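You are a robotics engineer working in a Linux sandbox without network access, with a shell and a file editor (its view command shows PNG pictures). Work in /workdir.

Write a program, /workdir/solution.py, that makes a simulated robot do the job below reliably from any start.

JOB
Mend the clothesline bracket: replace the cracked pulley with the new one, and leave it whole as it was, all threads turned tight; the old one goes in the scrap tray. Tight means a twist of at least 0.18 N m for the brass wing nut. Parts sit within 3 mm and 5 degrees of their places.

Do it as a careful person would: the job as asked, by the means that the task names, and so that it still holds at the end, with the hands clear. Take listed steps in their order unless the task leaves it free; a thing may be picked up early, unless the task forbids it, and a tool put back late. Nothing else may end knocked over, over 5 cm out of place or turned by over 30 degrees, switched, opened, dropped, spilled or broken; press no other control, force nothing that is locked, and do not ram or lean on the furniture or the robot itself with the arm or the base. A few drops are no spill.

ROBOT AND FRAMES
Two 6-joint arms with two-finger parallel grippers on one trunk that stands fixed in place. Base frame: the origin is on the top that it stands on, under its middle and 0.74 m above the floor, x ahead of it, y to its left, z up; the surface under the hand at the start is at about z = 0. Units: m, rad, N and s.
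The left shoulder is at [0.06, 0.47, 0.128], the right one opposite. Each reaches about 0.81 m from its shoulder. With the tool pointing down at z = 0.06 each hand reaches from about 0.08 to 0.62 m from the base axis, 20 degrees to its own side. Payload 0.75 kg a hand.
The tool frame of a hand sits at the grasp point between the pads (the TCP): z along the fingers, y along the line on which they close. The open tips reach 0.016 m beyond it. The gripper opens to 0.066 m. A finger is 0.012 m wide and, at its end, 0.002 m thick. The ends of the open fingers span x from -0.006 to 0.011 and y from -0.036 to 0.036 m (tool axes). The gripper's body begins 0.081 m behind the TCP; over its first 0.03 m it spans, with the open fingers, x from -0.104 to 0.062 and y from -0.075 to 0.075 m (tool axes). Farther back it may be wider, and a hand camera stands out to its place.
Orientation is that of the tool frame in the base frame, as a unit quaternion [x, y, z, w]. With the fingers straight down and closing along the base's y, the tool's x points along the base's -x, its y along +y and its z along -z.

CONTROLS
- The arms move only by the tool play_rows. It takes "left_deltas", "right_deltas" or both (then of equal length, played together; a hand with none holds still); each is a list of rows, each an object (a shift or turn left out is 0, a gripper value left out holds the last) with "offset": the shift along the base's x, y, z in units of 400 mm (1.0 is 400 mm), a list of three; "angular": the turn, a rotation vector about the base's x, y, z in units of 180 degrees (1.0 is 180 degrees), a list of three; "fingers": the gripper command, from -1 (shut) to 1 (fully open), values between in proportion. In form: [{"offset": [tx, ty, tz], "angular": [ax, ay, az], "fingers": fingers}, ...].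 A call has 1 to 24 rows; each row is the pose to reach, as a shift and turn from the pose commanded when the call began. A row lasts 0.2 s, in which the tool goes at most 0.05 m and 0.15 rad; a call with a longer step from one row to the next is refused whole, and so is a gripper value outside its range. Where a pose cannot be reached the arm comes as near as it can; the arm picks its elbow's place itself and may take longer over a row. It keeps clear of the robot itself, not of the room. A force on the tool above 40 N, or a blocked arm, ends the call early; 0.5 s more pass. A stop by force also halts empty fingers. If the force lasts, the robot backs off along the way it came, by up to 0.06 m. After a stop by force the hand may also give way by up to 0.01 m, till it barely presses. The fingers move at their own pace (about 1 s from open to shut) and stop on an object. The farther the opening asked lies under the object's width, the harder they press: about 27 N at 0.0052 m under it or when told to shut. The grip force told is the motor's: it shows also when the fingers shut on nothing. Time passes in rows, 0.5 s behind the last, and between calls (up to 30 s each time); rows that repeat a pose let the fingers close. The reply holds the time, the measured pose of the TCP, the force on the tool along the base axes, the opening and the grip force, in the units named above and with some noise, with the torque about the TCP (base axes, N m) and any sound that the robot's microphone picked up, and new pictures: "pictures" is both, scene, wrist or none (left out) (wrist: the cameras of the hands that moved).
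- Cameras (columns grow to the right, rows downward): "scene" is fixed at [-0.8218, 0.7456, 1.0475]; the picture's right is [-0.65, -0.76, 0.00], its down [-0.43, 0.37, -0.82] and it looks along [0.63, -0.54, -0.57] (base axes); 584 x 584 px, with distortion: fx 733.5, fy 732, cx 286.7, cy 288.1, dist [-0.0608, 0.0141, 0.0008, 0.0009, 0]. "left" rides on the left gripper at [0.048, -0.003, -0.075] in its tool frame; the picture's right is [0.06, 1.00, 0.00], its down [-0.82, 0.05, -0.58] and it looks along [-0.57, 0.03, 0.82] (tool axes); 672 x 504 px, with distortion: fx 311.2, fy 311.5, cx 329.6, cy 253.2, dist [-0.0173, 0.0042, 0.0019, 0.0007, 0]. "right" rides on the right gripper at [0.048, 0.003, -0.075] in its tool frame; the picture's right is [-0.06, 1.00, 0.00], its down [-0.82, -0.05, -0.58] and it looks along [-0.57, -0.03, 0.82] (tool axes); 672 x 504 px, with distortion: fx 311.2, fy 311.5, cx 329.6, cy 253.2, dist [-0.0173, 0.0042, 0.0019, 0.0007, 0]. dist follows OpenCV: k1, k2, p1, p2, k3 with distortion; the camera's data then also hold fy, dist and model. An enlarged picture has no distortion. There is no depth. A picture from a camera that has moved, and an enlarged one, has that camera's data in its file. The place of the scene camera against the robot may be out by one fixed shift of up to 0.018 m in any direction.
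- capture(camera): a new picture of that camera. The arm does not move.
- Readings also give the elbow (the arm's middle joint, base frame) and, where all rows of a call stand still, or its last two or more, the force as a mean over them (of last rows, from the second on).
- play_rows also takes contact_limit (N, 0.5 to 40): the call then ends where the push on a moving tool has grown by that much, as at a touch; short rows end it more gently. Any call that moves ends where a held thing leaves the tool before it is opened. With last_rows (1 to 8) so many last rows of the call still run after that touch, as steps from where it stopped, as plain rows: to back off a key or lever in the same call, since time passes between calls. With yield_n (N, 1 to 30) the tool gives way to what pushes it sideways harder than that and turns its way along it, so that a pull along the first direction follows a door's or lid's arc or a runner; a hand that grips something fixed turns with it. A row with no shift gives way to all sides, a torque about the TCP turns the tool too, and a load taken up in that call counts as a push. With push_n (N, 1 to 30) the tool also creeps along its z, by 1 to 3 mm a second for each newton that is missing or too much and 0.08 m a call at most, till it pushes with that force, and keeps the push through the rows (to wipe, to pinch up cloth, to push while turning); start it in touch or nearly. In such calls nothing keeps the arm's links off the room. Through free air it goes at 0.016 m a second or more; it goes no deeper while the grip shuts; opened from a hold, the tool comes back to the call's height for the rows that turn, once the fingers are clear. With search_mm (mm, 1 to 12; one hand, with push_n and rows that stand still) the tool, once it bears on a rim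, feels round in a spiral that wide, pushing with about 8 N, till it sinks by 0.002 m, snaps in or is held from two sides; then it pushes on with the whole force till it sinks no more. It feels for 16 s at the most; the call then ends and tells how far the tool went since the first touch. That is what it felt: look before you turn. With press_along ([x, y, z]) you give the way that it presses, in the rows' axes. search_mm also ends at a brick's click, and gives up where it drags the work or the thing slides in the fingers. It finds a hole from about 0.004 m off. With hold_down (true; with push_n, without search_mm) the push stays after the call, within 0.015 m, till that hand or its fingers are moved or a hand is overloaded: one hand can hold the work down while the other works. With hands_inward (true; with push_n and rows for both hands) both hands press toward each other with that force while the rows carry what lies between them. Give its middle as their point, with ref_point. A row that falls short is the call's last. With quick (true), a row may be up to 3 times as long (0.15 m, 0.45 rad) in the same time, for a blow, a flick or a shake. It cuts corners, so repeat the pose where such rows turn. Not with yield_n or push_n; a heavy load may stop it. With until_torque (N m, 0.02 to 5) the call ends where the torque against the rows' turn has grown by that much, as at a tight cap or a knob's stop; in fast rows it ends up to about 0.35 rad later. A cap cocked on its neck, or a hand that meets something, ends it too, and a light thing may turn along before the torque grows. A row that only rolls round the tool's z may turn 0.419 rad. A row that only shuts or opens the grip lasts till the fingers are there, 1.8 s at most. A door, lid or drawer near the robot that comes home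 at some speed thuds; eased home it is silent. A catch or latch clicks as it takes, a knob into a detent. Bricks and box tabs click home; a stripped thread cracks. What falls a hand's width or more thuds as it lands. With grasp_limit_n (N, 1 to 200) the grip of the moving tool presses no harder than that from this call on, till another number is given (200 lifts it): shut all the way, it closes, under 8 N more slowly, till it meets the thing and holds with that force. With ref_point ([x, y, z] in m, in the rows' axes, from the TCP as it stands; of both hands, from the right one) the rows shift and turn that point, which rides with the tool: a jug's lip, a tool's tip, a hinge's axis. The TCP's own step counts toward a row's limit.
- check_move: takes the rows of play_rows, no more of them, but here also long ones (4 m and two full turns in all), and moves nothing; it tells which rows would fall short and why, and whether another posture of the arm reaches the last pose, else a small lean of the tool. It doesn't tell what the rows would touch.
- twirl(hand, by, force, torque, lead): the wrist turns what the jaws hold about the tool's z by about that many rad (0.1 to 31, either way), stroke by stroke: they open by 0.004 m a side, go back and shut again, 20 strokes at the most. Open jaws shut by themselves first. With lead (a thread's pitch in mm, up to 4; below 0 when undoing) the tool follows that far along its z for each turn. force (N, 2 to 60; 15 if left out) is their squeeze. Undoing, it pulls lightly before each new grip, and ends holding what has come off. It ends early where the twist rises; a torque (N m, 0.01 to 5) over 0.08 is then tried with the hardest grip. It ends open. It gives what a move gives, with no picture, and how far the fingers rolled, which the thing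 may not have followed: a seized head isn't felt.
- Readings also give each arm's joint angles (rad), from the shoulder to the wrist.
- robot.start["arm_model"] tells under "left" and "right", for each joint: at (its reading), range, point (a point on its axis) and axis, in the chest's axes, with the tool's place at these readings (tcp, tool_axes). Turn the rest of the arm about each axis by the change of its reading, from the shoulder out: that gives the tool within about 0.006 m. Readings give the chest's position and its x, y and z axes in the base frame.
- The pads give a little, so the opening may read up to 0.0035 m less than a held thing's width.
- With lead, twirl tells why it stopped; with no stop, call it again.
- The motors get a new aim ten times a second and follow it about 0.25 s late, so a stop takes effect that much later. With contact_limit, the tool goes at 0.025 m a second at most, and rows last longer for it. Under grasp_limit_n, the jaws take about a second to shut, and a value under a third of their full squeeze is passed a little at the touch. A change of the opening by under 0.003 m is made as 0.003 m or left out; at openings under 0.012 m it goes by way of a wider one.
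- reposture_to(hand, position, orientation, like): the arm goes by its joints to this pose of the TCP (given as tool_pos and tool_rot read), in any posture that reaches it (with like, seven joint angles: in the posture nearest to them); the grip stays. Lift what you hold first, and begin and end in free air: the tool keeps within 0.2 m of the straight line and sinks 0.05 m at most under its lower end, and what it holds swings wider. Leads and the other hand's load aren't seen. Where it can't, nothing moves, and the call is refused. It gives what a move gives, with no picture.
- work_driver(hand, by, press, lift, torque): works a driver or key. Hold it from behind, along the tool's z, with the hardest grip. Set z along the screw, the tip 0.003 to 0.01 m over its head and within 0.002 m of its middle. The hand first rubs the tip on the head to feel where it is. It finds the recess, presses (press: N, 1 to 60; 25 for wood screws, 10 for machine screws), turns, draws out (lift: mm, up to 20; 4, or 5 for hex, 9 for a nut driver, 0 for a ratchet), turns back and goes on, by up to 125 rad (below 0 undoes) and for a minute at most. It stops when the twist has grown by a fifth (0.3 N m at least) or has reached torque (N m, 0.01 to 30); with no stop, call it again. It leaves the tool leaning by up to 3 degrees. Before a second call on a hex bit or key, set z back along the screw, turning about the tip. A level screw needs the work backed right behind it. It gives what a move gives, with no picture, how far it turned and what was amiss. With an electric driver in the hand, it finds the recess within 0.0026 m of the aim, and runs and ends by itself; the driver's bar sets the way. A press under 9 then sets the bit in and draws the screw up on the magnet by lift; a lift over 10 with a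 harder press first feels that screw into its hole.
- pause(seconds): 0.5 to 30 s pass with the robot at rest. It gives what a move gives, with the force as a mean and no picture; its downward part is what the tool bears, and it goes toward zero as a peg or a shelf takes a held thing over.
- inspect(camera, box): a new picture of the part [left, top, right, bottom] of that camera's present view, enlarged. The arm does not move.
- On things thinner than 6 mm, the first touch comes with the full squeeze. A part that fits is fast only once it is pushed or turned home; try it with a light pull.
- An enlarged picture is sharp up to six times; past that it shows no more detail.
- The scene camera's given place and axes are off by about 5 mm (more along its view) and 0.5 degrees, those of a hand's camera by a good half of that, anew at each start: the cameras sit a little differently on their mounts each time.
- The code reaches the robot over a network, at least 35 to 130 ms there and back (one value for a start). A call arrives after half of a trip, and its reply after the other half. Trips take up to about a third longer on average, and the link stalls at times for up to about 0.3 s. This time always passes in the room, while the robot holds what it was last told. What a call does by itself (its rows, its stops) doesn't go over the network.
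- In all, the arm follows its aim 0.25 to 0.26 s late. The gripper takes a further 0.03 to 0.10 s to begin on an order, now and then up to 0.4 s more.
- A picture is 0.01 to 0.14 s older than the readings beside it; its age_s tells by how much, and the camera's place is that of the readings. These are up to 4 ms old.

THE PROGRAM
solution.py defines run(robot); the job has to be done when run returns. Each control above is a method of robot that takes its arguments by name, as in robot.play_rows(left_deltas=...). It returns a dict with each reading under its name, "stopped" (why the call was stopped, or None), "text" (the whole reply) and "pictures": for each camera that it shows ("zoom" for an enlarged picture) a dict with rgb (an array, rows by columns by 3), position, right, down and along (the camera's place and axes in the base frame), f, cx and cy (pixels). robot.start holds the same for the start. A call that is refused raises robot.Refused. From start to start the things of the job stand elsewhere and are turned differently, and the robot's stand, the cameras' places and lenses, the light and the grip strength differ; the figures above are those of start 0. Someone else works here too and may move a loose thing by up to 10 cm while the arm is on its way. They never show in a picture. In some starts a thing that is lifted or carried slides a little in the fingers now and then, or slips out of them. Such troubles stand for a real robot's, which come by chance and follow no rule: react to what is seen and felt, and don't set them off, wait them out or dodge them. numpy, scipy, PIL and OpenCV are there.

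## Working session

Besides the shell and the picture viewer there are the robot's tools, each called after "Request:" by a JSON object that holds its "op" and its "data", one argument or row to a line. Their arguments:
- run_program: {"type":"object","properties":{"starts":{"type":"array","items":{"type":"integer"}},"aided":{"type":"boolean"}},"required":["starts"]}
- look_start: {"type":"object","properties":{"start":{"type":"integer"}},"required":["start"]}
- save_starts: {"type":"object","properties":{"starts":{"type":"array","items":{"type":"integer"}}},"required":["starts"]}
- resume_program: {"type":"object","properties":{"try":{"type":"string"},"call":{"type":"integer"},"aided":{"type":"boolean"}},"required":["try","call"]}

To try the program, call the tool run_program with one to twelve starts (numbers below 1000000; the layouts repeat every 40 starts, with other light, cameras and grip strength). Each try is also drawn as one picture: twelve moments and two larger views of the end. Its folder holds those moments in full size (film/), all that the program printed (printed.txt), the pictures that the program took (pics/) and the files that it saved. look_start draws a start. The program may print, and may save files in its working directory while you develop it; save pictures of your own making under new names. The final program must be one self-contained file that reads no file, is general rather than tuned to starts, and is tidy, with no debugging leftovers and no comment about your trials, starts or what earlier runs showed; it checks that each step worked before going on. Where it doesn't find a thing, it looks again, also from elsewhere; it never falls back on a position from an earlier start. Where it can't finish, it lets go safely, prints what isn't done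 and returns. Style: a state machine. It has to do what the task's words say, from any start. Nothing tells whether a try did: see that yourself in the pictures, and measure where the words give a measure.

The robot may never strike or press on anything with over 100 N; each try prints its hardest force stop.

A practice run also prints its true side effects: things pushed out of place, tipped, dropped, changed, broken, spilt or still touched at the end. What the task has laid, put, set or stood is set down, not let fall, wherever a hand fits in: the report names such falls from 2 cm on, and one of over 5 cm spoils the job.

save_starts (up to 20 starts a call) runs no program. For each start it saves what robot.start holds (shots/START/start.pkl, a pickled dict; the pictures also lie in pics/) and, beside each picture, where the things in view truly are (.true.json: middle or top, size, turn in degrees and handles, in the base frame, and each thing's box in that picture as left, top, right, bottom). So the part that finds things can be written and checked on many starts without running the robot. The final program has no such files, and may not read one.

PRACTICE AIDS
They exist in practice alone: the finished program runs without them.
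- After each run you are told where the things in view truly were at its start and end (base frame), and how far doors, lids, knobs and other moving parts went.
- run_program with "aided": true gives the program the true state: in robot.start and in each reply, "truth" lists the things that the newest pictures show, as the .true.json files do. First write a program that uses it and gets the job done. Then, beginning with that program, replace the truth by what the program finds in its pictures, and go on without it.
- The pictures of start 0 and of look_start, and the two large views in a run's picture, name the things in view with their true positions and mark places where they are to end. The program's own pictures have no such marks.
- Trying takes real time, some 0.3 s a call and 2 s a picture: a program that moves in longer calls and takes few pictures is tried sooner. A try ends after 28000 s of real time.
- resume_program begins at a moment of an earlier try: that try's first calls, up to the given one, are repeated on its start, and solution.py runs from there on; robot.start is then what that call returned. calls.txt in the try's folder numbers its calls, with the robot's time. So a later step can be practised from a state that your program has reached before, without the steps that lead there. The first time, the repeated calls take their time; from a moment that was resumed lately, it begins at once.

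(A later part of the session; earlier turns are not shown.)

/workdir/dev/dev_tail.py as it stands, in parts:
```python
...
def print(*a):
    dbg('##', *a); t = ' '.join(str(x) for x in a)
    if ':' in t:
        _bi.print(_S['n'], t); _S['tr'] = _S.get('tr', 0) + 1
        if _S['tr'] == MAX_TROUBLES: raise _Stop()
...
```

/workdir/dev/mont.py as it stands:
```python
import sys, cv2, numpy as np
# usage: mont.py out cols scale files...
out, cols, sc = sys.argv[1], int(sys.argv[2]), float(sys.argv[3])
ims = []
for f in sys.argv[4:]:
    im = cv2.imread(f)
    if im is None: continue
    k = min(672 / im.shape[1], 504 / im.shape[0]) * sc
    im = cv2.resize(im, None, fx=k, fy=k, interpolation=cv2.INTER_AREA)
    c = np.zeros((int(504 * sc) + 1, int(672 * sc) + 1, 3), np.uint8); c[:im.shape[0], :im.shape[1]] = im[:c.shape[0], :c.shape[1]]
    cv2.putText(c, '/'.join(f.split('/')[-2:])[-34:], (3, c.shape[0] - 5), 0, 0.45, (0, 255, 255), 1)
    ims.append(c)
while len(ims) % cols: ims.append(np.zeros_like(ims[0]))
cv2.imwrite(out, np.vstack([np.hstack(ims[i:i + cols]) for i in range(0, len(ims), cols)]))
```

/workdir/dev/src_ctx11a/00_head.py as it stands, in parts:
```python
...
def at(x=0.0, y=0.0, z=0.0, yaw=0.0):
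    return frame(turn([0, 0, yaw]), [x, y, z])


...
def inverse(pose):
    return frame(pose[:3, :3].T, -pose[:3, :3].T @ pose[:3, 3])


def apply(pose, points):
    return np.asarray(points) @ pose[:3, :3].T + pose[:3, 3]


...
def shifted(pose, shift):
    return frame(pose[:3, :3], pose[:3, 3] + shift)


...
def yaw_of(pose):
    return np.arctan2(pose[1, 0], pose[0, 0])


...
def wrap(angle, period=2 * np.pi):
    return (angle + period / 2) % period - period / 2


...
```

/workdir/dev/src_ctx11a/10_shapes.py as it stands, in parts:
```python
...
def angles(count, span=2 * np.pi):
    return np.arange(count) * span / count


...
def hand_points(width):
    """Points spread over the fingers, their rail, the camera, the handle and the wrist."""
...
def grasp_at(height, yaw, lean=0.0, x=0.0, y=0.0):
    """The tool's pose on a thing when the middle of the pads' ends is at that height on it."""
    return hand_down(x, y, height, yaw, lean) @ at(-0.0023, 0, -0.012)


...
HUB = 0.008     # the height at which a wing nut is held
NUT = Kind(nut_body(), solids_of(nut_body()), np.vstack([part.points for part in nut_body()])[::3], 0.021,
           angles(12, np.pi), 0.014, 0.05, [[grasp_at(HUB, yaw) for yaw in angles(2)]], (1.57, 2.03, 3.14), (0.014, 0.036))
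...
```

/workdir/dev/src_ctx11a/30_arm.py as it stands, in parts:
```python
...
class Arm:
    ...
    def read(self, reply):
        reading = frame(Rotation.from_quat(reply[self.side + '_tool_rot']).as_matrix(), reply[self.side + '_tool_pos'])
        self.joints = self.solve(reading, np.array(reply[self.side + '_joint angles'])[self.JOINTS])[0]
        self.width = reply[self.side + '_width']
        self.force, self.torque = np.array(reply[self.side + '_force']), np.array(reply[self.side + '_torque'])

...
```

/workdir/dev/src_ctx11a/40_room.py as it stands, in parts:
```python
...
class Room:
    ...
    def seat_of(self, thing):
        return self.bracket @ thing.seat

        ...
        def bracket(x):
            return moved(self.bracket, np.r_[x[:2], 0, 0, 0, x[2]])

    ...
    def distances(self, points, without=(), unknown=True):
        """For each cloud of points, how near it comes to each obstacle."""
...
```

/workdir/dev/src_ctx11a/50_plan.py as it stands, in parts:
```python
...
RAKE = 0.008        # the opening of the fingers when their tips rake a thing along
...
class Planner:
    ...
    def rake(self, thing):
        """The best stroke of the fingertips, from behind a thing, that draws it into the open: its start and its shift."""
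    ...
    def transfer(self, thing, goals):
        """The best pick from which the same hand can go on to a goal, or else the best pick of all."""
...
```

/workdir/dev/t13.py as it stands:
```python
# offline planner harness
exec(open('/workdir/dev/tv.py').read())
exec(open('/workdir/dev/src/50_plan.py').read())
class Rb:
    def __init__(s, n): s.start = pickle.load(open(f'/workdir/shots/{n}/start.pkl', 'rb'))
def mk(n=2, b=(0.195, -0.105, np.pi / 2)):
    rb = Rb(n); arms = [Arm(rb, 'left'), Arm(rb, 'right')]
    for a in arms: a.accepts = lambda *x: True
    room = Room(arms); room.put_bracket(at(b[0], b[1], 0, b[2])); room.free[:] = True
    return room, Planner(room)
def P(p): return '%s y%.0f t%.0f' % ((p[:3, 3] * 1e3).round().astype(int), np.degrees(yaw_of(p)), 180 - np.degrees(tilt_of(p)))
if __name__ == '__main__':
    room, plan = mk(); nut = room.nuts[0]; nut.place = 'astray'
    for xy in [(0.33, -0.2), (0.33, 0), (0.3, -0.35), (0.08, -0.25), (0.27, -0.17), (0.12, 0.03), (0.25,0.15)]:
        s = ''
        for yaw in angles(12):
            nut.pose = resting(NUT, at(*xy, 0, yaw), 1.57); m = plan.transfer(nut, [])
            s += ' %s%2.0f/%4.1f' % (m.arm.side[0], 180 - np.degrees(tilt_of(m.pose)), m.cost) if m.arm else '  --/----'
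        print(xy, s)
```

```bash
cd /workdir/runs/048_start348; grep '##' dbg.txt | cut -c1-100 | head -16; awk '$1>=535 && $1<=602' dbg.txt | cut -c1-230 | head -70; ls | grep -E 'v0(5[5-9]|60).*jpg' | tr '\n' ' '
```

```text
  36   48.4 ## unscrew wing nut
 184  386.4 ## unscrew wing nut
 345  748.6 ## lay_aside keeper bar
 373  793.8 ## scrap cracked pulley
 425  876.6 ## mount new pulley
 476  985.3 ## mount keeper bar
 524 1094.1 ## mount wing nut
 560 1153.7 ## mount wing nut
 572 1171.5 ## mount wing nut
 579 1186.2 ## mount: the right arm fell short: stopped in row 5 (right hand): the force on the tool
 581 1188.7 ## find wing nut
 592 1222.1 ## mount wing nut
 601 1245.8 ## mount: the right arm fell short: stopped in row 5 (right hand): the force on the tool
 603 1248.3 ## find wing nut
 614 1283.8 ## mount wing nut
 623 1307.3 ## mount: the right arm fell short: stopped in row 5 (right hand): the force on the tool
 535 1115.3    settle 1 [75.2, -149.4, 20.3] y-91 t-0.8 [-0.1, -0.8, 0.5] F [-0.7, 4.6, -1.3]
 536 1115.3    align right False ['0.00/0'] [0.0, 0.0, 0.0] [0.0, 0.0, 0.0]
 536 1115.3   follow wing nut True ['0.94/116', '0.94/116'] [75.5, -152.1, 0.8] y-91 t0.6 d [0.6, -0.4, 0.5] tool [1.8, -0.7, 20.0] 
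 538 1119.8    play right 9 {'contact_limit': 22} [66.0, -155.6, 66.2] F [0.4, -0.3, -4.0] Tz 0.02 w 0.0132 
 538 1119.8    shift [0.0, 0.0, 50.0] -> [0.5, -1.0, 45.1] F [0.4, -0.3, -4.0] w 0.0132 True
 539 1119.8   hold wing nut True ['0.92/114'] [2.1, -0.1, 20.2] y1 t-0.4 w 0.0132 at [74.9, -154.0, 45.7] y-92 t0.9 
 540 1119.8  plan put right 1.19 [196.8, -191.8, 108.2] y-90 t-0.4 [0. 0. 1.] 0.1s
 541 1119.8   route right [[75, -150, 150], [197, -192, 153], [197, -192, 153]] 0.5s
 544 1123.5    align right True ['0.90/289'] [-0.4, -0.6, -1.6] [-0.1, 0.7, 0.3]
 544 1123.5   hold wing nut True ['0.93/115'] [2.0, -0.1, 20.4] y1 t-0.4 w 0.0132 at [194.2, -190.7, 129.8] y-91 t0.8 
 544 1123.5    offset [-2.4, 3.0, 41.8]
 547 1134.4    settle 3 [196.6, -191.6, 128.9] y-90 t-0.4 [-0.5, -0.6, 0.1] F [1.3, 1.2, -1.8]
 548 1134.4    align right True ['0.91/292'] [0.2, 0.5, -0.2] [-0.1, -0.2, -0.1]
 548 1134.4   hold wing nut True ['0.85/105'] [2.1, -0.1, 20.3] y1 t-0.2 w 0.0132 at [195.7, -194.2, 108.4] y-91 t0.1 
 548 1134.4    offset [-1.0, -0.4, 20.4]
 551 1145.0    settle 3 [196.7, -191.6, 128.8] y-90 t-0.2 [0.6, 0.5, 1.3] F [-0.7, -0.1, -1.2]
 552 1145.0    align right True ['0.91/292'] [-0.2, 0.0, -0.1] [-0.1, 0.0, 0.1]
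 552 1145.0   hold wing nut True ['0.89/110'] [2.2, -0.1, 20.2] y1 t-0.3 w 0.0132 at [197.4, -193.5, 109.8] y-91 t0.1 
 552 1145.0    offset [0.6, 0.2, 21.8]
 553 1147.5    shift [-0.0, -0.0, -13.3] -> [0.4, 0.1, -9.3] F [-0.1, 0.8, 3.1] w 0.0132 True
 554 1147.5    align right True ['0.91/293'] [-0.0, 0.3, 0.1] [0.0, -0.1, -0.1]
 554 1147.5   hold wing nut True ['0.94/117'] [2.2, -0.1, 20.2] y1 t-0.6 w 0.0132 at [197.5, -193.4, 100.4] y-90 t0.2 
 554 1147.5    offset [0.7, 0.4, 12.4]
 555 1148.9    shift [-0.0, -0.0, -4.0] -> [-0.1, 0.0, -3.8] F [0.2, -1.5, 2.4] w 0.0132 True
 556 1148.9    align right True ['0.89/282'] [-0.0, 0.0, -0.2] [0.0, 0.0, 0.0]
 556 1148.9   hold wing nut True ['0.96/118'] [2.1, -0.1, 20.3] y1 t-0.2 w 0.0132 at [197.4, -193.2, 96.4] y-90 t0.6 
 556 1148.9    offset [0.6, 0.5, 8.4]
 557 1150.7    play right 7 {'contact_limit': 1} [187.1, -190.8, 115.6] F [-0.3, -0.2, -0.7] Tz -0.05 w 0.0132 ['stopped in row 4 (right hand): the force on the tool changed by as much as was asked; the commanded pose now l']
 557 1150.7    shift [-0.0, -0.0, -6.0] -> [0.0, -0.3, -2.7] F [-0.3, -0.2, -0.7] w 0.0132 False
 559 1153.7    rise in tool axes [-0.8, 0.3, -48.7] F [0.6, 0.5, -2.8]
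 560 1153.7    align right True ['0.94/363'] [0.1, -0.9, 0.5] [-0.0, 0.1, -0.2]
 560 1153.7   follow wing nut True ['0.96/86', '0.96/86'] [197.5, -193.2, 93.2] y-91 t0.3 d [0.0, 0.2, -0.5] tool [0.5, 0.4, 70.1] 
 560 1153.7 ## mount wing nut
 563 1153.7  plan put right 1.72 [198.2, -11.4, 108.0] y-90 t0.0 [0. 0. 1.] 0.1s
 564 1153.7  plan put left 2.18 [198.2, -11.4, 108.0] y-90 t0.0 [0. 0. 1.] 0.1s
 564 1153.7  plan transfer right 0.11 [102.2, -73.2, 19.0] y180 t-0.8 [0. 0. 1.] 0.2s
 565 1153.7   route right [[198, -191, 170], [102, -73, 150], [102, -73, 94]] 0.5s
 568 1159.7    align right True ['0.89/179'] [1.4, 4.5, 4.5] [0.1, -1.0, 0.5]
 568 1159.7   follow wing nut True ['0.25/18', '0.88/70'] [95.2, -67.7, 0.6] y-180 t0.7 d [-4.5, 5.7, 1.5] tool [4.3, 3.0, 100.4] 
 570 1167.7    settle 2 [97.7, -67.8, 49.5] y-180 t-0.7 [-0.0, -0.7, -0.9] F [-0.6, 0.2, -0.5]
 571 1167.7    align right False ['0.60/63', '0.61/65'] [0.0, 0.0, 0.0] [0.0, 0.0, 0.0]
 571 1167.7   follow wing nut False ['0.00/0'] [95.2, -67.7, 0.6] y-180 t0.7 d [0.0, 0.0, 0.0] tool [2.1, 0.7, 48.1] 
 571 1167.7   search wing nut True table 0.38/31 [153.3, -31.6, 0.0] y178 t0.0 
 572 1171.5    shift [0.0, 0.0, 50.0] -> [-0.0, -0.2, 45.7] F [0.4, 1.7, -3.9] w 0.0503 True
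 572 1171.5 ## mount wing nut
 572 1171.5  plan transfer none 0.0s
 573 1171.5  plan rake right 17.53 [161.3, -24.2, 13.1] y43 t-40.1 [0. 0. 1.] [-59.1, -55.4, 0.0] 0.4s
 574 1171.5   route right [[98, -68, 210], [161, -24, 210], [161, -24, 88]] 1.2s
 579 1186.2    play right 17 {} [172.4, -23.5, 95.7] F [0.0, 1.1, 1.1] Tz 0.07 w 0.0503 ['stopped in row 5 (right hand): the force on the tool passed its limit at 42 N (the readings are from after the']
 579 1186.2 ## mount: the right arm fell short: stopped in row 5 (right hand): the force on the tool passed its limit at 42 N (the readings are from after the stop); the commanded pose is now the measured one
 581 1188.7    rise in tool axes [27.4, 0.8, -29.4] F [-0.3, 0.7, -4.4]
 581 1188.7 ## find wing nut
 583 1188.7   route right [[168, -10, 180], [153, -32, 200], [153, -32, 200]] 0.8s
 587 1199.4    align right True ['0.93/252'] [-0.6, -5.2, -0.6] [0.2, -0.2, -0.6]
 587 1199.4   search wing nut True table 0.15/12 [154.9, -33.0, 0.0] y177 t0.0 
 589 1199.4   route right [[159, -32, 199], [155, -33, 150], [155, -33, 100]] 0.3s
 592 1222.1    align right True ['0.93/187'] [-0.8, 2.8, -0.7] [-0.3, -0.1, 0.8]
 592 1222.1   search wing nut True table 0.10/12 [154.9, -33.4, 0.0] y178 t0.0 
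 592 1222.1 ## mount wing nut
 592 1222.1  plan transfer none 0.0s
 594 1222.1    check: left hand would fall short: row 7, 8, 9, 10, 11, 12 (row 7: the arm would meet the other arm; short by 0.034 m and 0.052 rad; another posture of the arm reaches the last pose)
 595 1222.1  plan rake right 17.89 [162.7, -25.9, 13.1] y43 t-40.1 [0. 0. 1.] [-58.9, -55.6, 0.0] 0.5s
 596 1222.1   route right [[152, -34, 180], [163, -26, 180], [163, -26, 88]] 1.1s
 601 1245.8    play right 17 {} [168.1, -26.0, 96.4] F [0.7, 1.6, 0.9] Tz 0.09 w 0.0498 ['stopped in row 5 (right hand): the force on the tool passed its limit at 43 N (the readings are from after the']
 601 1245.8 ## mount: the right arm fell short: stopped in row 5 (right hand): the force on the tool passed its limit at 43 N (the readings are from after the stop); the commanded pose is now the measured one
v0552_hold.jpg v0554_hold.jpg v0556_hold.jpg v0560_follow.jpg v0568_follow.jpg v0571_follow_FAIL.jpg v0571_search.jpg v0587_search.jpg v0592_search.jpg v0609_search.jpg 
```

```bash
cd /workdir/runs/048_start348; python3 ../../dev/mont.py /tmp/m.png 2 0.9 v0568_follow.jpg v0571_search.jpg v0587_search.jpg v0592_search.jpg; sed -n '574,582p' calls.txt; awk '$1>=573 && $1<=579' dbg.txt | cut -c1-400; awk '$1>=596 && $1<=601' dbg.txt | cut -c1-200; ls film
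```

```text
574 1173.3 s check_move
575 1174.7 s play_rows
576 1180.2 s play_rows
577 1183.1 s play_rows
578 1184.7 s play_rows
579 1186.2 s play_rows
580 1187.2 s play_rows
581 1188.7 s play_rows
582 1188.8 s check_move
 573 1171.5  plan rake right 17.53 [161.3, -24.2, 13.1] y43 t-40.1 [0. 0. 1.] [-59.1, -55.4, 0.0] 0.4s
 574 1171.5   route right [[98, -68, 210], [161, -24, 210], [161, -24, 88]] 1.2s
 579 1186.2    play right 17 {} [172.4, -23.5, 95.7] F [0.0, 1.1, 1.1] Tz 0.07 w 0.0503 ['stopped in row 5 (right hand): the force on the tool passed its limit at 42 N (the readings are from after the']
 579 1186.2 ## mount: the right arm fell short: stopped in row 5 (right hand): the force on the tool passed its limit at 42 N (the readings are from after the stop); the commanded pose is now the measured one
 596 1222.1   route right [[152, -34, 180], [163, -26, 180], [163, -26, 88]] 1.1s
 601 1245.8    play right 17 {} [168.1, -26.0, 96.4] F [0.7, 1.6, 0.9] Tz 0.09 w 0.0498 ['stopped in row 5 (right hand): the force on the tool passed its limit at 43 N (the readings are from after the
 601 1245.8 ## mount: the right arm fell short: stopped in row 5 (right hand): the force on the tool passed its limit at 43 N (the readings are from after the stop); the commanded pose is now the meas
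00_0s.png
01_40s.png
02_119s.png
03_176s.png
04_250s.png
05_351s.png
06_551s.png
07_765s.png
08_949s.png
09_1115s.png
10_1377s.png
11_1624s.png
```

View /tmp/m.png

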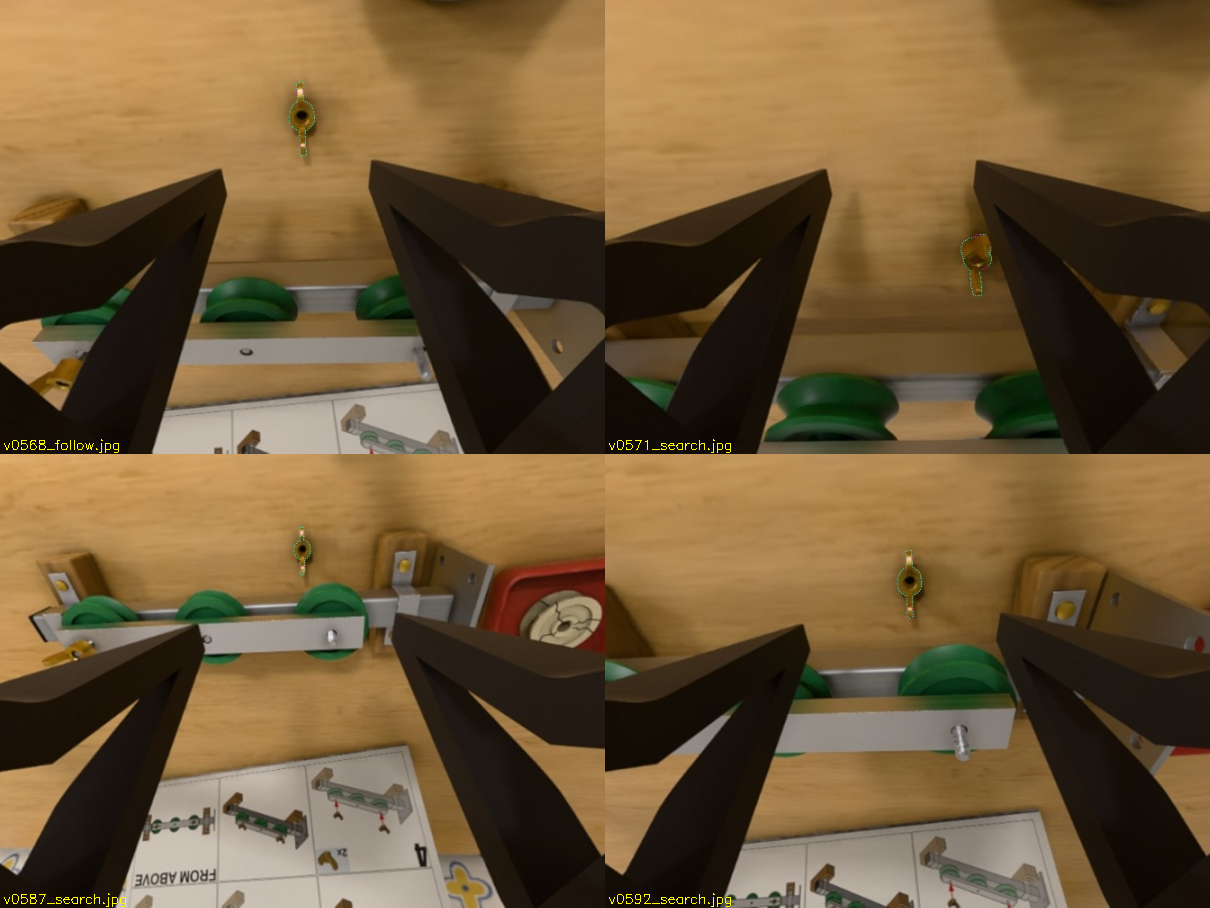

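```bash
cd /workdir/runs; grep -H 'plan rake' 03[5-9]_*/dbg.txt 04*/dbg.txt | grep -v 048_start348 | cut -c1-150 | head -30; sed -n '46,99p' ../dev/dev_tail.py | cut -c1-250 | grep -n -i 'pk\.\|pkl' ; ls ../dev/*.py | tr '\n' ' '; grep -l 'rake' ../dev/*.py
```

```text
042_start296/dbg.txt: 454  933.4  plan rake right 1.53 [378.3, -356.5, 13.1] y92 t-40.1 [0. 0. 1.] [2.4, -81.0, 0.0] 0.6s
042_start296/dbg.txt: 466  951.3  plan rake right 1.54 [493.4, -357.5, 13.1] y92 t-40.1 [0. 0. 1.] [2.3, -81.0, 0.0] 0.6s
043_start304/dbg.txt: 537  990.5  plan rake none 0.0s
043_start304/dbg.txt: 545 1009.1  plan rake none 0.0s
043_start304/dbg.txt: 553 1027.2  plan rake none 0.0s
043_start304/dbg.txt: 568 1060.2  plan rake none 0.0s
043_start305/dbg.txt:  55   76.4  plan rake none 0.0s
043_start305/dbg.txt:  67   98.3  plan rake none 0.0s
043_start305/dbg.txt:  80  111.5  plan rake none 0.0s
043_start305/dbg.txt:  93  123.6  plan rake none 0.0s
043_start305/dbg.txt: 106  135.3  plan rake none 0.0s
043_start305/dbg.txt: 119  147.2  plan rake none 0.0s
043_start305/dbg.txt: 132  159.0  plan rake none 0.0s
043_start305/dbg.txt: 145  171.1  plan rake none 0.0s
043_start305/dbg.txt: 158  183.1  plan rake none 0.0s
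043_start305/dbg.txt: 171  195.1  plan rake none 0.0s
043_start305/dbg.txt: 184  207.1  plan rake none 0.0s
043_start305/dbg.txt: 197  219.1  plan rake none 0.0s
043_start305/dbg.txt: 208  228.4  plan rake none 0.0s
043_start305/dbg.txt: 221  240.4  plan rake none 0.0s
043_start305/dbg.txt: 232  249.7  plan rake none 0.0s
043_start305/dbg.txt: 245  261.8  plan rake none 0.0s
043_start305/dbg.txt: 258  273.9  plan rake none 0.0s
043_start305/dbg.txt: 271  285.9  plan rake none 0.0s
043_start305/dbg.txt: 282  295.4  plan rake none 0.0s
043_start305/dbg.txt: 295  307.9  plan rake none 0.0s
043_start305/dbg.txt: 306  317.4  plan rake none 0.0s
043_start305/dbg.txt: 319  329.3  plan rake none 0.0s
043_start305/dbg.txt: 330  338.5  plan rake none 0.0s
043_start305/dbg.txt: 343  350.5  plan rake none 0.0s
5:    _pk.dump(dict(pic=pic if not ok else None, gains=view.arm.gains, pose=view.pose, tool=view.tool, below=[([tuple(p) for p in b], w) for b, w in view.below], above=[([tuple(p) for p in b], w) for b, w in view.above], body=[tuple(p) for p in body], 
../dev/a0.py ../dev/a1.py ../dev/am0.py ../dev/br0.py ../dev/cal0.py ../dev/col0.py ../dev/col1.py ../dev/crops.py ../dev/dev_drop.py ../dev/dev_drop2.py ../dev/dev_tail.py ../dev/e1.py ../dev/e10.py ../dev/e11.py ../dev/e12.py ../dev/e13.py ../dev/e14.py ../dev/e15.py ../dev/e16.py ../dev/e17.py ../dev/e18.py ../dev/e19.py ../dev/e2.py ../dev/e20.py ../dev/e3.py ../dev/e4.py ../dev/e5.py ../dev/e6.py ../dev/e7.py ../dev/e8.py ../dev/e9.py ../dev/ed.py ../dev/exp_a.py ../dev/final_045.py ../dev/fing.py ../dev/fr0.py ../dev/kin0.py ../dev/m0.py ../dev/m1.py ../dev/mont.py ../dev/r1.py ../dev/r2.py ../dev/rec.py ../dev/scan.py ../dev/sup.py ../dev/t1.py ../dev/t10.py ../dev/t11.py ../dev/t12.py ../dev/t13.py ../dev/t14.py ../dev/t15.py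 ../dev/t16.py ../dev/t17.py ../dev/t18.py ../dev/t19.py ../dev/t2.py ../dev/t20.py ../dev/t21.py ../dev/t22.py ../dev/t23.py ../dev/t24.py ../dev/t25.py ../dev/t26.py ../dev/t27.py ../dev/t3.py ../dev/t4.py ../dev/t5.py ../dev/t6.py ../dev/t7.py ../dev/t8.py ../dev/t9.py ../dev/tight.py ../dev/tv.py ../dev/vis0.py ../dev/xlib.py ../dev/dev_tail.py
../dev/final_045.py
../dev/t14.py
```

```bash
cd /workdir/dev; cat t14.py | cut -c1-240; echo; cat dev_drop2.py | cut -c1-220 | head -50; grep -H 'plan rake [lr]' ../runs/0*/dbg.txt | cut -c9-130 | awk -F/ '{c[$1]++} END{for(k in c) printf "%s:%d ", k, c[k]}'
```

```text
exec(open('/workdir/dev/t13.py').read().split("if __name__")[0])
room, plan = mk(); nut = room.nuts[0]; nut.place = 'astray'; room.nuts[1].place = 'seat'
rng = np.random.default_rng(0)
def show(th):
    t = time.time(); m = plan.transfer(th, []); s = ' pick %s%2.0f/%4.1f' % (m.arm.side[0], 180 - np.degrees(tilt_of(m.pose)), m.cost) if m.arm else ' pick none'
    if m.cost > 7.5:
        m, d = plan.rake(th); s += ' | rake %s %s %.1f way %s shift %s' % (m.arm.side, P(m.pose), m.cost, m.way.round(2), (d * 1e3).round()) if m.arm else ' | rake NONE'
    print((apply(inverse(room.bracket) @ th.pose, th.kind.points.mean(axis=0)) * 1e3).round(), s, '%.1fs' % (time.time() - t))
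for k in range(30):
    nut.pose = resting(NUT, room.bracket @ at(rng.choice([-.09, .09]) + rng.normal(0, .03), rng.choice([-1, 1]) * rng.uniform(.025, .09), 0, rng.uniform(0, 7)), rng.choice([1.57, 1.57, 2.03]))
    if room.distances(apply(nut.pose, NUT.points)[None], [nut], False).min() > 0: show(nut)
nut.place = room.nuts[1].place = None; room.bar.place = 'table'
for y in (-.07, -.055, -.044, -.03, .03, .044, .055, .07):
    room.bar.pose = room.bracket @ at(0.005, y); show(room.bar)
for y in (-.12, -.1, -.09, -.08, .08, .09, .1, .11):
    room.bar.pose = room.bracket @ at(0.005, y); show(room.bar)


# ---- dev: let each thing fall once, and leave the rest to the program's recovery
_R = np.random.default_rng(); _DROPPED = set()
def _drop(job, arm, th, length):
    _DROPPED.add(th); room = job.room
    off = np.r_[_R.normal(0, 0.003, 2), length + _R.uniform(0.005, 0.03)]
    arm.settle(shifted(level(arm.pose @ th.in_hand), room.seat_of(th)[:3, 3] + off - (arm.pose @ th.in_hand)[:3, 3]) @ inverse(th.in_hand), 0.003)
    arm.load = None; arm.fingers(0.066); arm.fingers(0.0) if False else None; arm.load = th; arm.width = 0.0
    raise Trouble(f'DROPPED the {th.name}')
@_wrap(Job, 'set_aside')
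def _(f, s, arm, th, arms=None):
    if th not in _DROPPED and th in s.room.nuts + [s.room.bar] and _R.random() < (1 if th.kind is NUT else 1) and apart(arm.pose, s.room.seat_of(th)) < 0.02: return _drop(s, arm, th, 0.0145 if th.kind is NUT else 0.0245)
    return f(s, arm, th, arms)
@_wrap(Job, 'pick')
def _(f, s, th, goals):
    seated = th.place == 'seat'; arm = f(s, th, goals)
    if arm and th is s.room.old and seated and th not in _DROPPED: _drop(s, arm, th, 0.027)
    return arm
@_wrap(Job, 'thread')
def _(f, s, arm, th, pose, length, rest):
    if th in _DROPPED or th is s.room.bar and _R.random() < 0.6: return f(s, arm, th, pose, length, rest)
    s.travel(arm, shifted(pose, UP * (length + 0.03))); s.watch_load(arm); _drop(s, arm, th, length)
@_wrap(Job, 'lay_aside')
def _(f, s):
    if s.thing is s.room.bar and s.thing.place == 'seat' and _R.random() < 0.5: raise _Stop()
    return f(s)
@_wrap(Job, 'tighten')
def _(f, s): raise _Stop()
048_start348:8 033_start41:6 034_start92:4 033_start42:4 034_start49:2 033_start45:2 033_start92:1 034_start41:4 033_start49:4 042_start296:2 034_start45:1 
```

```bash
cd /workdir/dev; cat t13.py | cut -c1-260; cat > t28.py <<'E'
exec(open('/workdir/dev/t13.py').read().split("if __name__")[0])
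room, plan = mk(); print(room.bracket.round(3), [(t.name, t.place) for t in room.things])
nut = room.nuts[0]; nut.place = 'table'; room.nuts[1].place = 'seat'
nut.pose = at(0.1533, -0.0335, 0, np.radians(178))
m, d = plan.rake(nut); print(P(m.pose), m.cost, m.way, d)
for w in (RAKE, 0.02, 0.03, 0.05):
    print(w, [round(float(room.distances(apply(shifted(m.pose, m.way * h), hand_points(w))[None], [nut]).min()) * 1e3, 1) for h in (0, 0.02, 0.03, 0.045, 0.06, 0.075, 0.1, 0.12)])
E
python3 t28.py
```

```text
# offline planner harness
exec(open('/workdir/dev/tv.py').read())
exec(open('/workdir/dev/src/50_plan.py').read())
class Rb:
    def __init__(s, n): s.start = pickle.load(open(f'/workdir/shots/{n}/start.pkl', 'rb'))
def mk(n=2, b=(0.195, -0.105, np.pi / 2)):
    rb = Rb(n); arms = [Arm(rb, 'left'), Arm(rb, 'right')]
    for a in arms: a.accepts = lambda *x: True
    room = Room(arms); room.put_bracket(at(b[0], b[1], 0, b[2])); room.free[:] = True
    return room, Planner(room)
def P(p): return '%s y%.0f t%.0f' % ((p[:3, 3] * 1e3).round().astype(int), np.degrees(yaw_of(p)), 180 - np.degrees(tilt_of(p)))
if __name__ == '__main__':
    room, plan = mk(); nut = room.nuts[0]; nut.place = 'astray'
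    for xy in [(0.33, -0.2), (0.33, 0), (0.3, -0.35), (0.08, -0.25), (0.27, -0.17), (0.12, 0.03), (0.25,0.15)]:
        s = ''
        for yaw in angles(12):
            nut.pose = resting(NUT, at(*xy, 0, yaw), 1.57); m = plan.transfer(nut, [])
            s += ' %s%2.0f/%4.1f' % (m.arm.side[0], 180 - np.degrees(tilt_of(m.pose)), m.cost) if m.arm else '  --/----'
        print(xy, s)
[[ 0.    -1.     0.     0.195]
 [ 1.     0.     0.    -0.105]
 [ 0.     0.     1.     0.   ]
 [ 0.     0.     0.     1.   ]] [('wing nut', 'seat'), ('wing nut', 'seat'), ('keeper bar', 'seat'), ('cracked pulley', 'seat'), ('new pulley', None), ('scrap tray', None)]
[161 -26  13] y43 t40 21.159175838424687 [0. 0. 1.] [-0.0592 -0.0552  0.    ]
0.008 [2.3, 4.3, 2.0, -2.5, -3.1, -1.4, 11.5, 17.4]
0.02 [2.3, 0.2, 1.4, -2.5, -3.5, -2.4, 9.4, 15.1]
0.03 [0.2, -2.8, -2.0, -2.5, -3.5, -2.5, 8.9, 13.6]
0.05 [-6.6, -7.6, -8.5, -6.0, -4.3, -3.8, 2.1, 13.2]
```

```bash
cd /workdir/dev; cat > t29.py <<'E'
exec(open('/workdir/dev/t13.py').read().split("if __name__")[0])
import multiprocessing as mp
def case(k):
    room, plan = mk(); rng = np.random.default_rng(k)
    room.old.place = None; room.new.place = 'seat'; room.new.pose = room.seat_of(room.new)
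    nut = room.nuts[0]; nut.place = 'table'; room.nuts[1].place = 'seat'
    while True:
        nut.pose = room.bracket @ at(rng.uniform(-.12, .12), rng.choice([-1, 1]) * rng.uniform(.02, .085), 0, rng.choice([0, np.pi / 2, rng.uniform(0, 7)]))
        if room.distances(apply(nut.pose, NUT.points)[None], [nut], False).min() > 0.002: break
    if k == 0: nut.pose = at(0.1533, -0.0335, 0, np.radians(178))
    out = []
    for opening, leans in ((0.05, [0]), (0.05, [-0.35, 0.35, -0.6, 0.6]), (0.028, [0]), (0.028, [-0.35, 0.35, -0.6, 0.6])):
        nut.kind = NUT._replace(opening=opening, grasps=[[grasp_at(HUB, yaw, lean) for yaw in angles(2)] for lean in leans])
        out.append(plan.transfer(nut, []).cost)
    nut.kind = NUT
    out.append(plan.rake(nut)[0].cost)
    rel = inverse(room.bracket) @ nut.pose
    return rel[0, 3] * 1e3, rel[1, 3] * 1e3, abs(np.degrees(wrap(yaw_of(rel), np.pi))), *out
with mp.Pool(4) as p: R = np.array(p.map(case, range(70)))
print('   x     y   yaw |  up50 lean50  up28 lean28  rake')
for r in [R[0]] + sorted(R[1:].tolist(), key=lambda r: abs(r[1])):
    if r[3] > 5: print('%5.0f %5.0f %4.0f | %5.1f %5.1f %5.1f %5.1f %5.1f' % tuple(r))
print((R[:, 3] <= 5).sum(), 'easy')
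E
nproc; time python3 t29.py
```

```text
2
   x     y   yaw |  up50 lean50  up28 lean28  rake
   71    42   88 |   inf   2.9  17.6   2.6  21.2
   37   -21    0 |   inf   inf   inf   inf   inf
  -42   -24    0 |   inf   inf   inf   inf   inf
  106    24   90 |   inf   inf   inf   inf   inf
   -2    24    0 |   inf   inf   inf   inf   inf
   49    24   90 |   inf   7.1   inf   7.1   inf
  102   -25   70 |   inf   9.5   inf   7.2   inf
  -67   -25   90 |   inf   5.3   inf   4.6   inf
  -32    26    0 |   inf   inf   inf   inf   inf
  -63    26   90 |   inf   4.8   inf   4.1   inf
   16    26   90 |   inf   5.1   inf   5.3   inf
   21    28   29 |   inf   inf   inf   inf   inf
   47   -28    0 |   inf   inf   inf   inf  19.7
  -53   -28   90 |   inf   4.5   inf   4.2   inf
  109    28   28 |   inf   inf   inf   inf   inf
   47   -28   90 |   inf   4.8   inf   4.7   inf
    0   -29   90 |   inf   4.4   inf   4.4   inf
    3    29   20 |   inf   inf   inf   inf   inf
  -60    32   72 |   inf  11.6   inf   4.6  28.6
   14    33   23 |   inf   inf   inf   inf   inf
  -81    34    0 |   inf   inf   inf   inf  13.3
   80    34   88 |   inf   4.6   inf   4.1   inf
  -46    36   84 |   inf   2.9   inf   2.7  23.7
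  106    37    0 |   inf   inf   inf   inf  41.9
   97   -38    0 |   inf   inf   inf   inf   9.2
  -19   -38   24 |   inf   inf   inf  23.0   9.9
  -24   -38   33 |   inf   inf   inf  14.9  13.7
  -42   -41   44 |   inf   inf   inf   inf   9.1
   46    42   18 |   inf   inf   inf  25.8  11.2
    9    44   90 |  11.3   1.7   inf   1.7   inf
 -109    44   90 |   inf   inf   inf   inf   inf
  -82    45   90 |   8.8   3.4   9.6   1.7  13.7
  -33    45   90 |   inf   1.3   inf   1.3   9.4
  -91    46    0 |   inf   inf   inf   inf   5.5
   58    50   42 |   inf   inf   inf  10.8   6.7
  -27   -53   90 |  12.3   1.1  11.1   1.0   4.6
  -21    53    0 |   inf   inf   inf   inf   3.3
   73   -53   65 |  19.1   3.0  19.6   2.5   4.1
 -108    54   90 |   inf  12.2   inf   9.9  14.9
   28   -54   90 |  12.0   1.3  10.8   1.2   4.7
   69    56   30 |   inf   inf   inf  18.3   8.6
   83   -56    0 |   inf   inf  17.3  20.5   4.1
  -41    57   90 |   6.1   0.7   5.9   0.7   4.1
  -89    59   90 |  11.9   3.1   2.1   2.3   5.2
   89    59    0 |   inf   inf  17.9  15.8  13.1
   97   -64    0 |   inf   inf  11.9   9.9   2.8
   -4    64   71 |   5.1   0.7   4.6   0.7   3.1
   -3   -67    0 |   inf   inf   inf  17.4   1.0
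   84   -70   13 |  21.1  18.7  11.3  13.9   1.7
   26    71   65 |  13.8   0.9   9.6   0.8   3.4
  -99   -72    0 |   9.6  12.2   4.6   7.4   2.4
  -57   -73    0 |  10.9  12.8   3.4   8.0   0.7
  109   -74    0 |  15.3  11.8  10.2   4.8   2.6
   -4   -77    1 |   inf  17.5   3.0   9.6   0.8
   54   -84    0 |   5.2  13.2   3.3   9.6   0.9
15 easy
real	1m31.513s
user	2m57.881s
sys	0m2.790s
```

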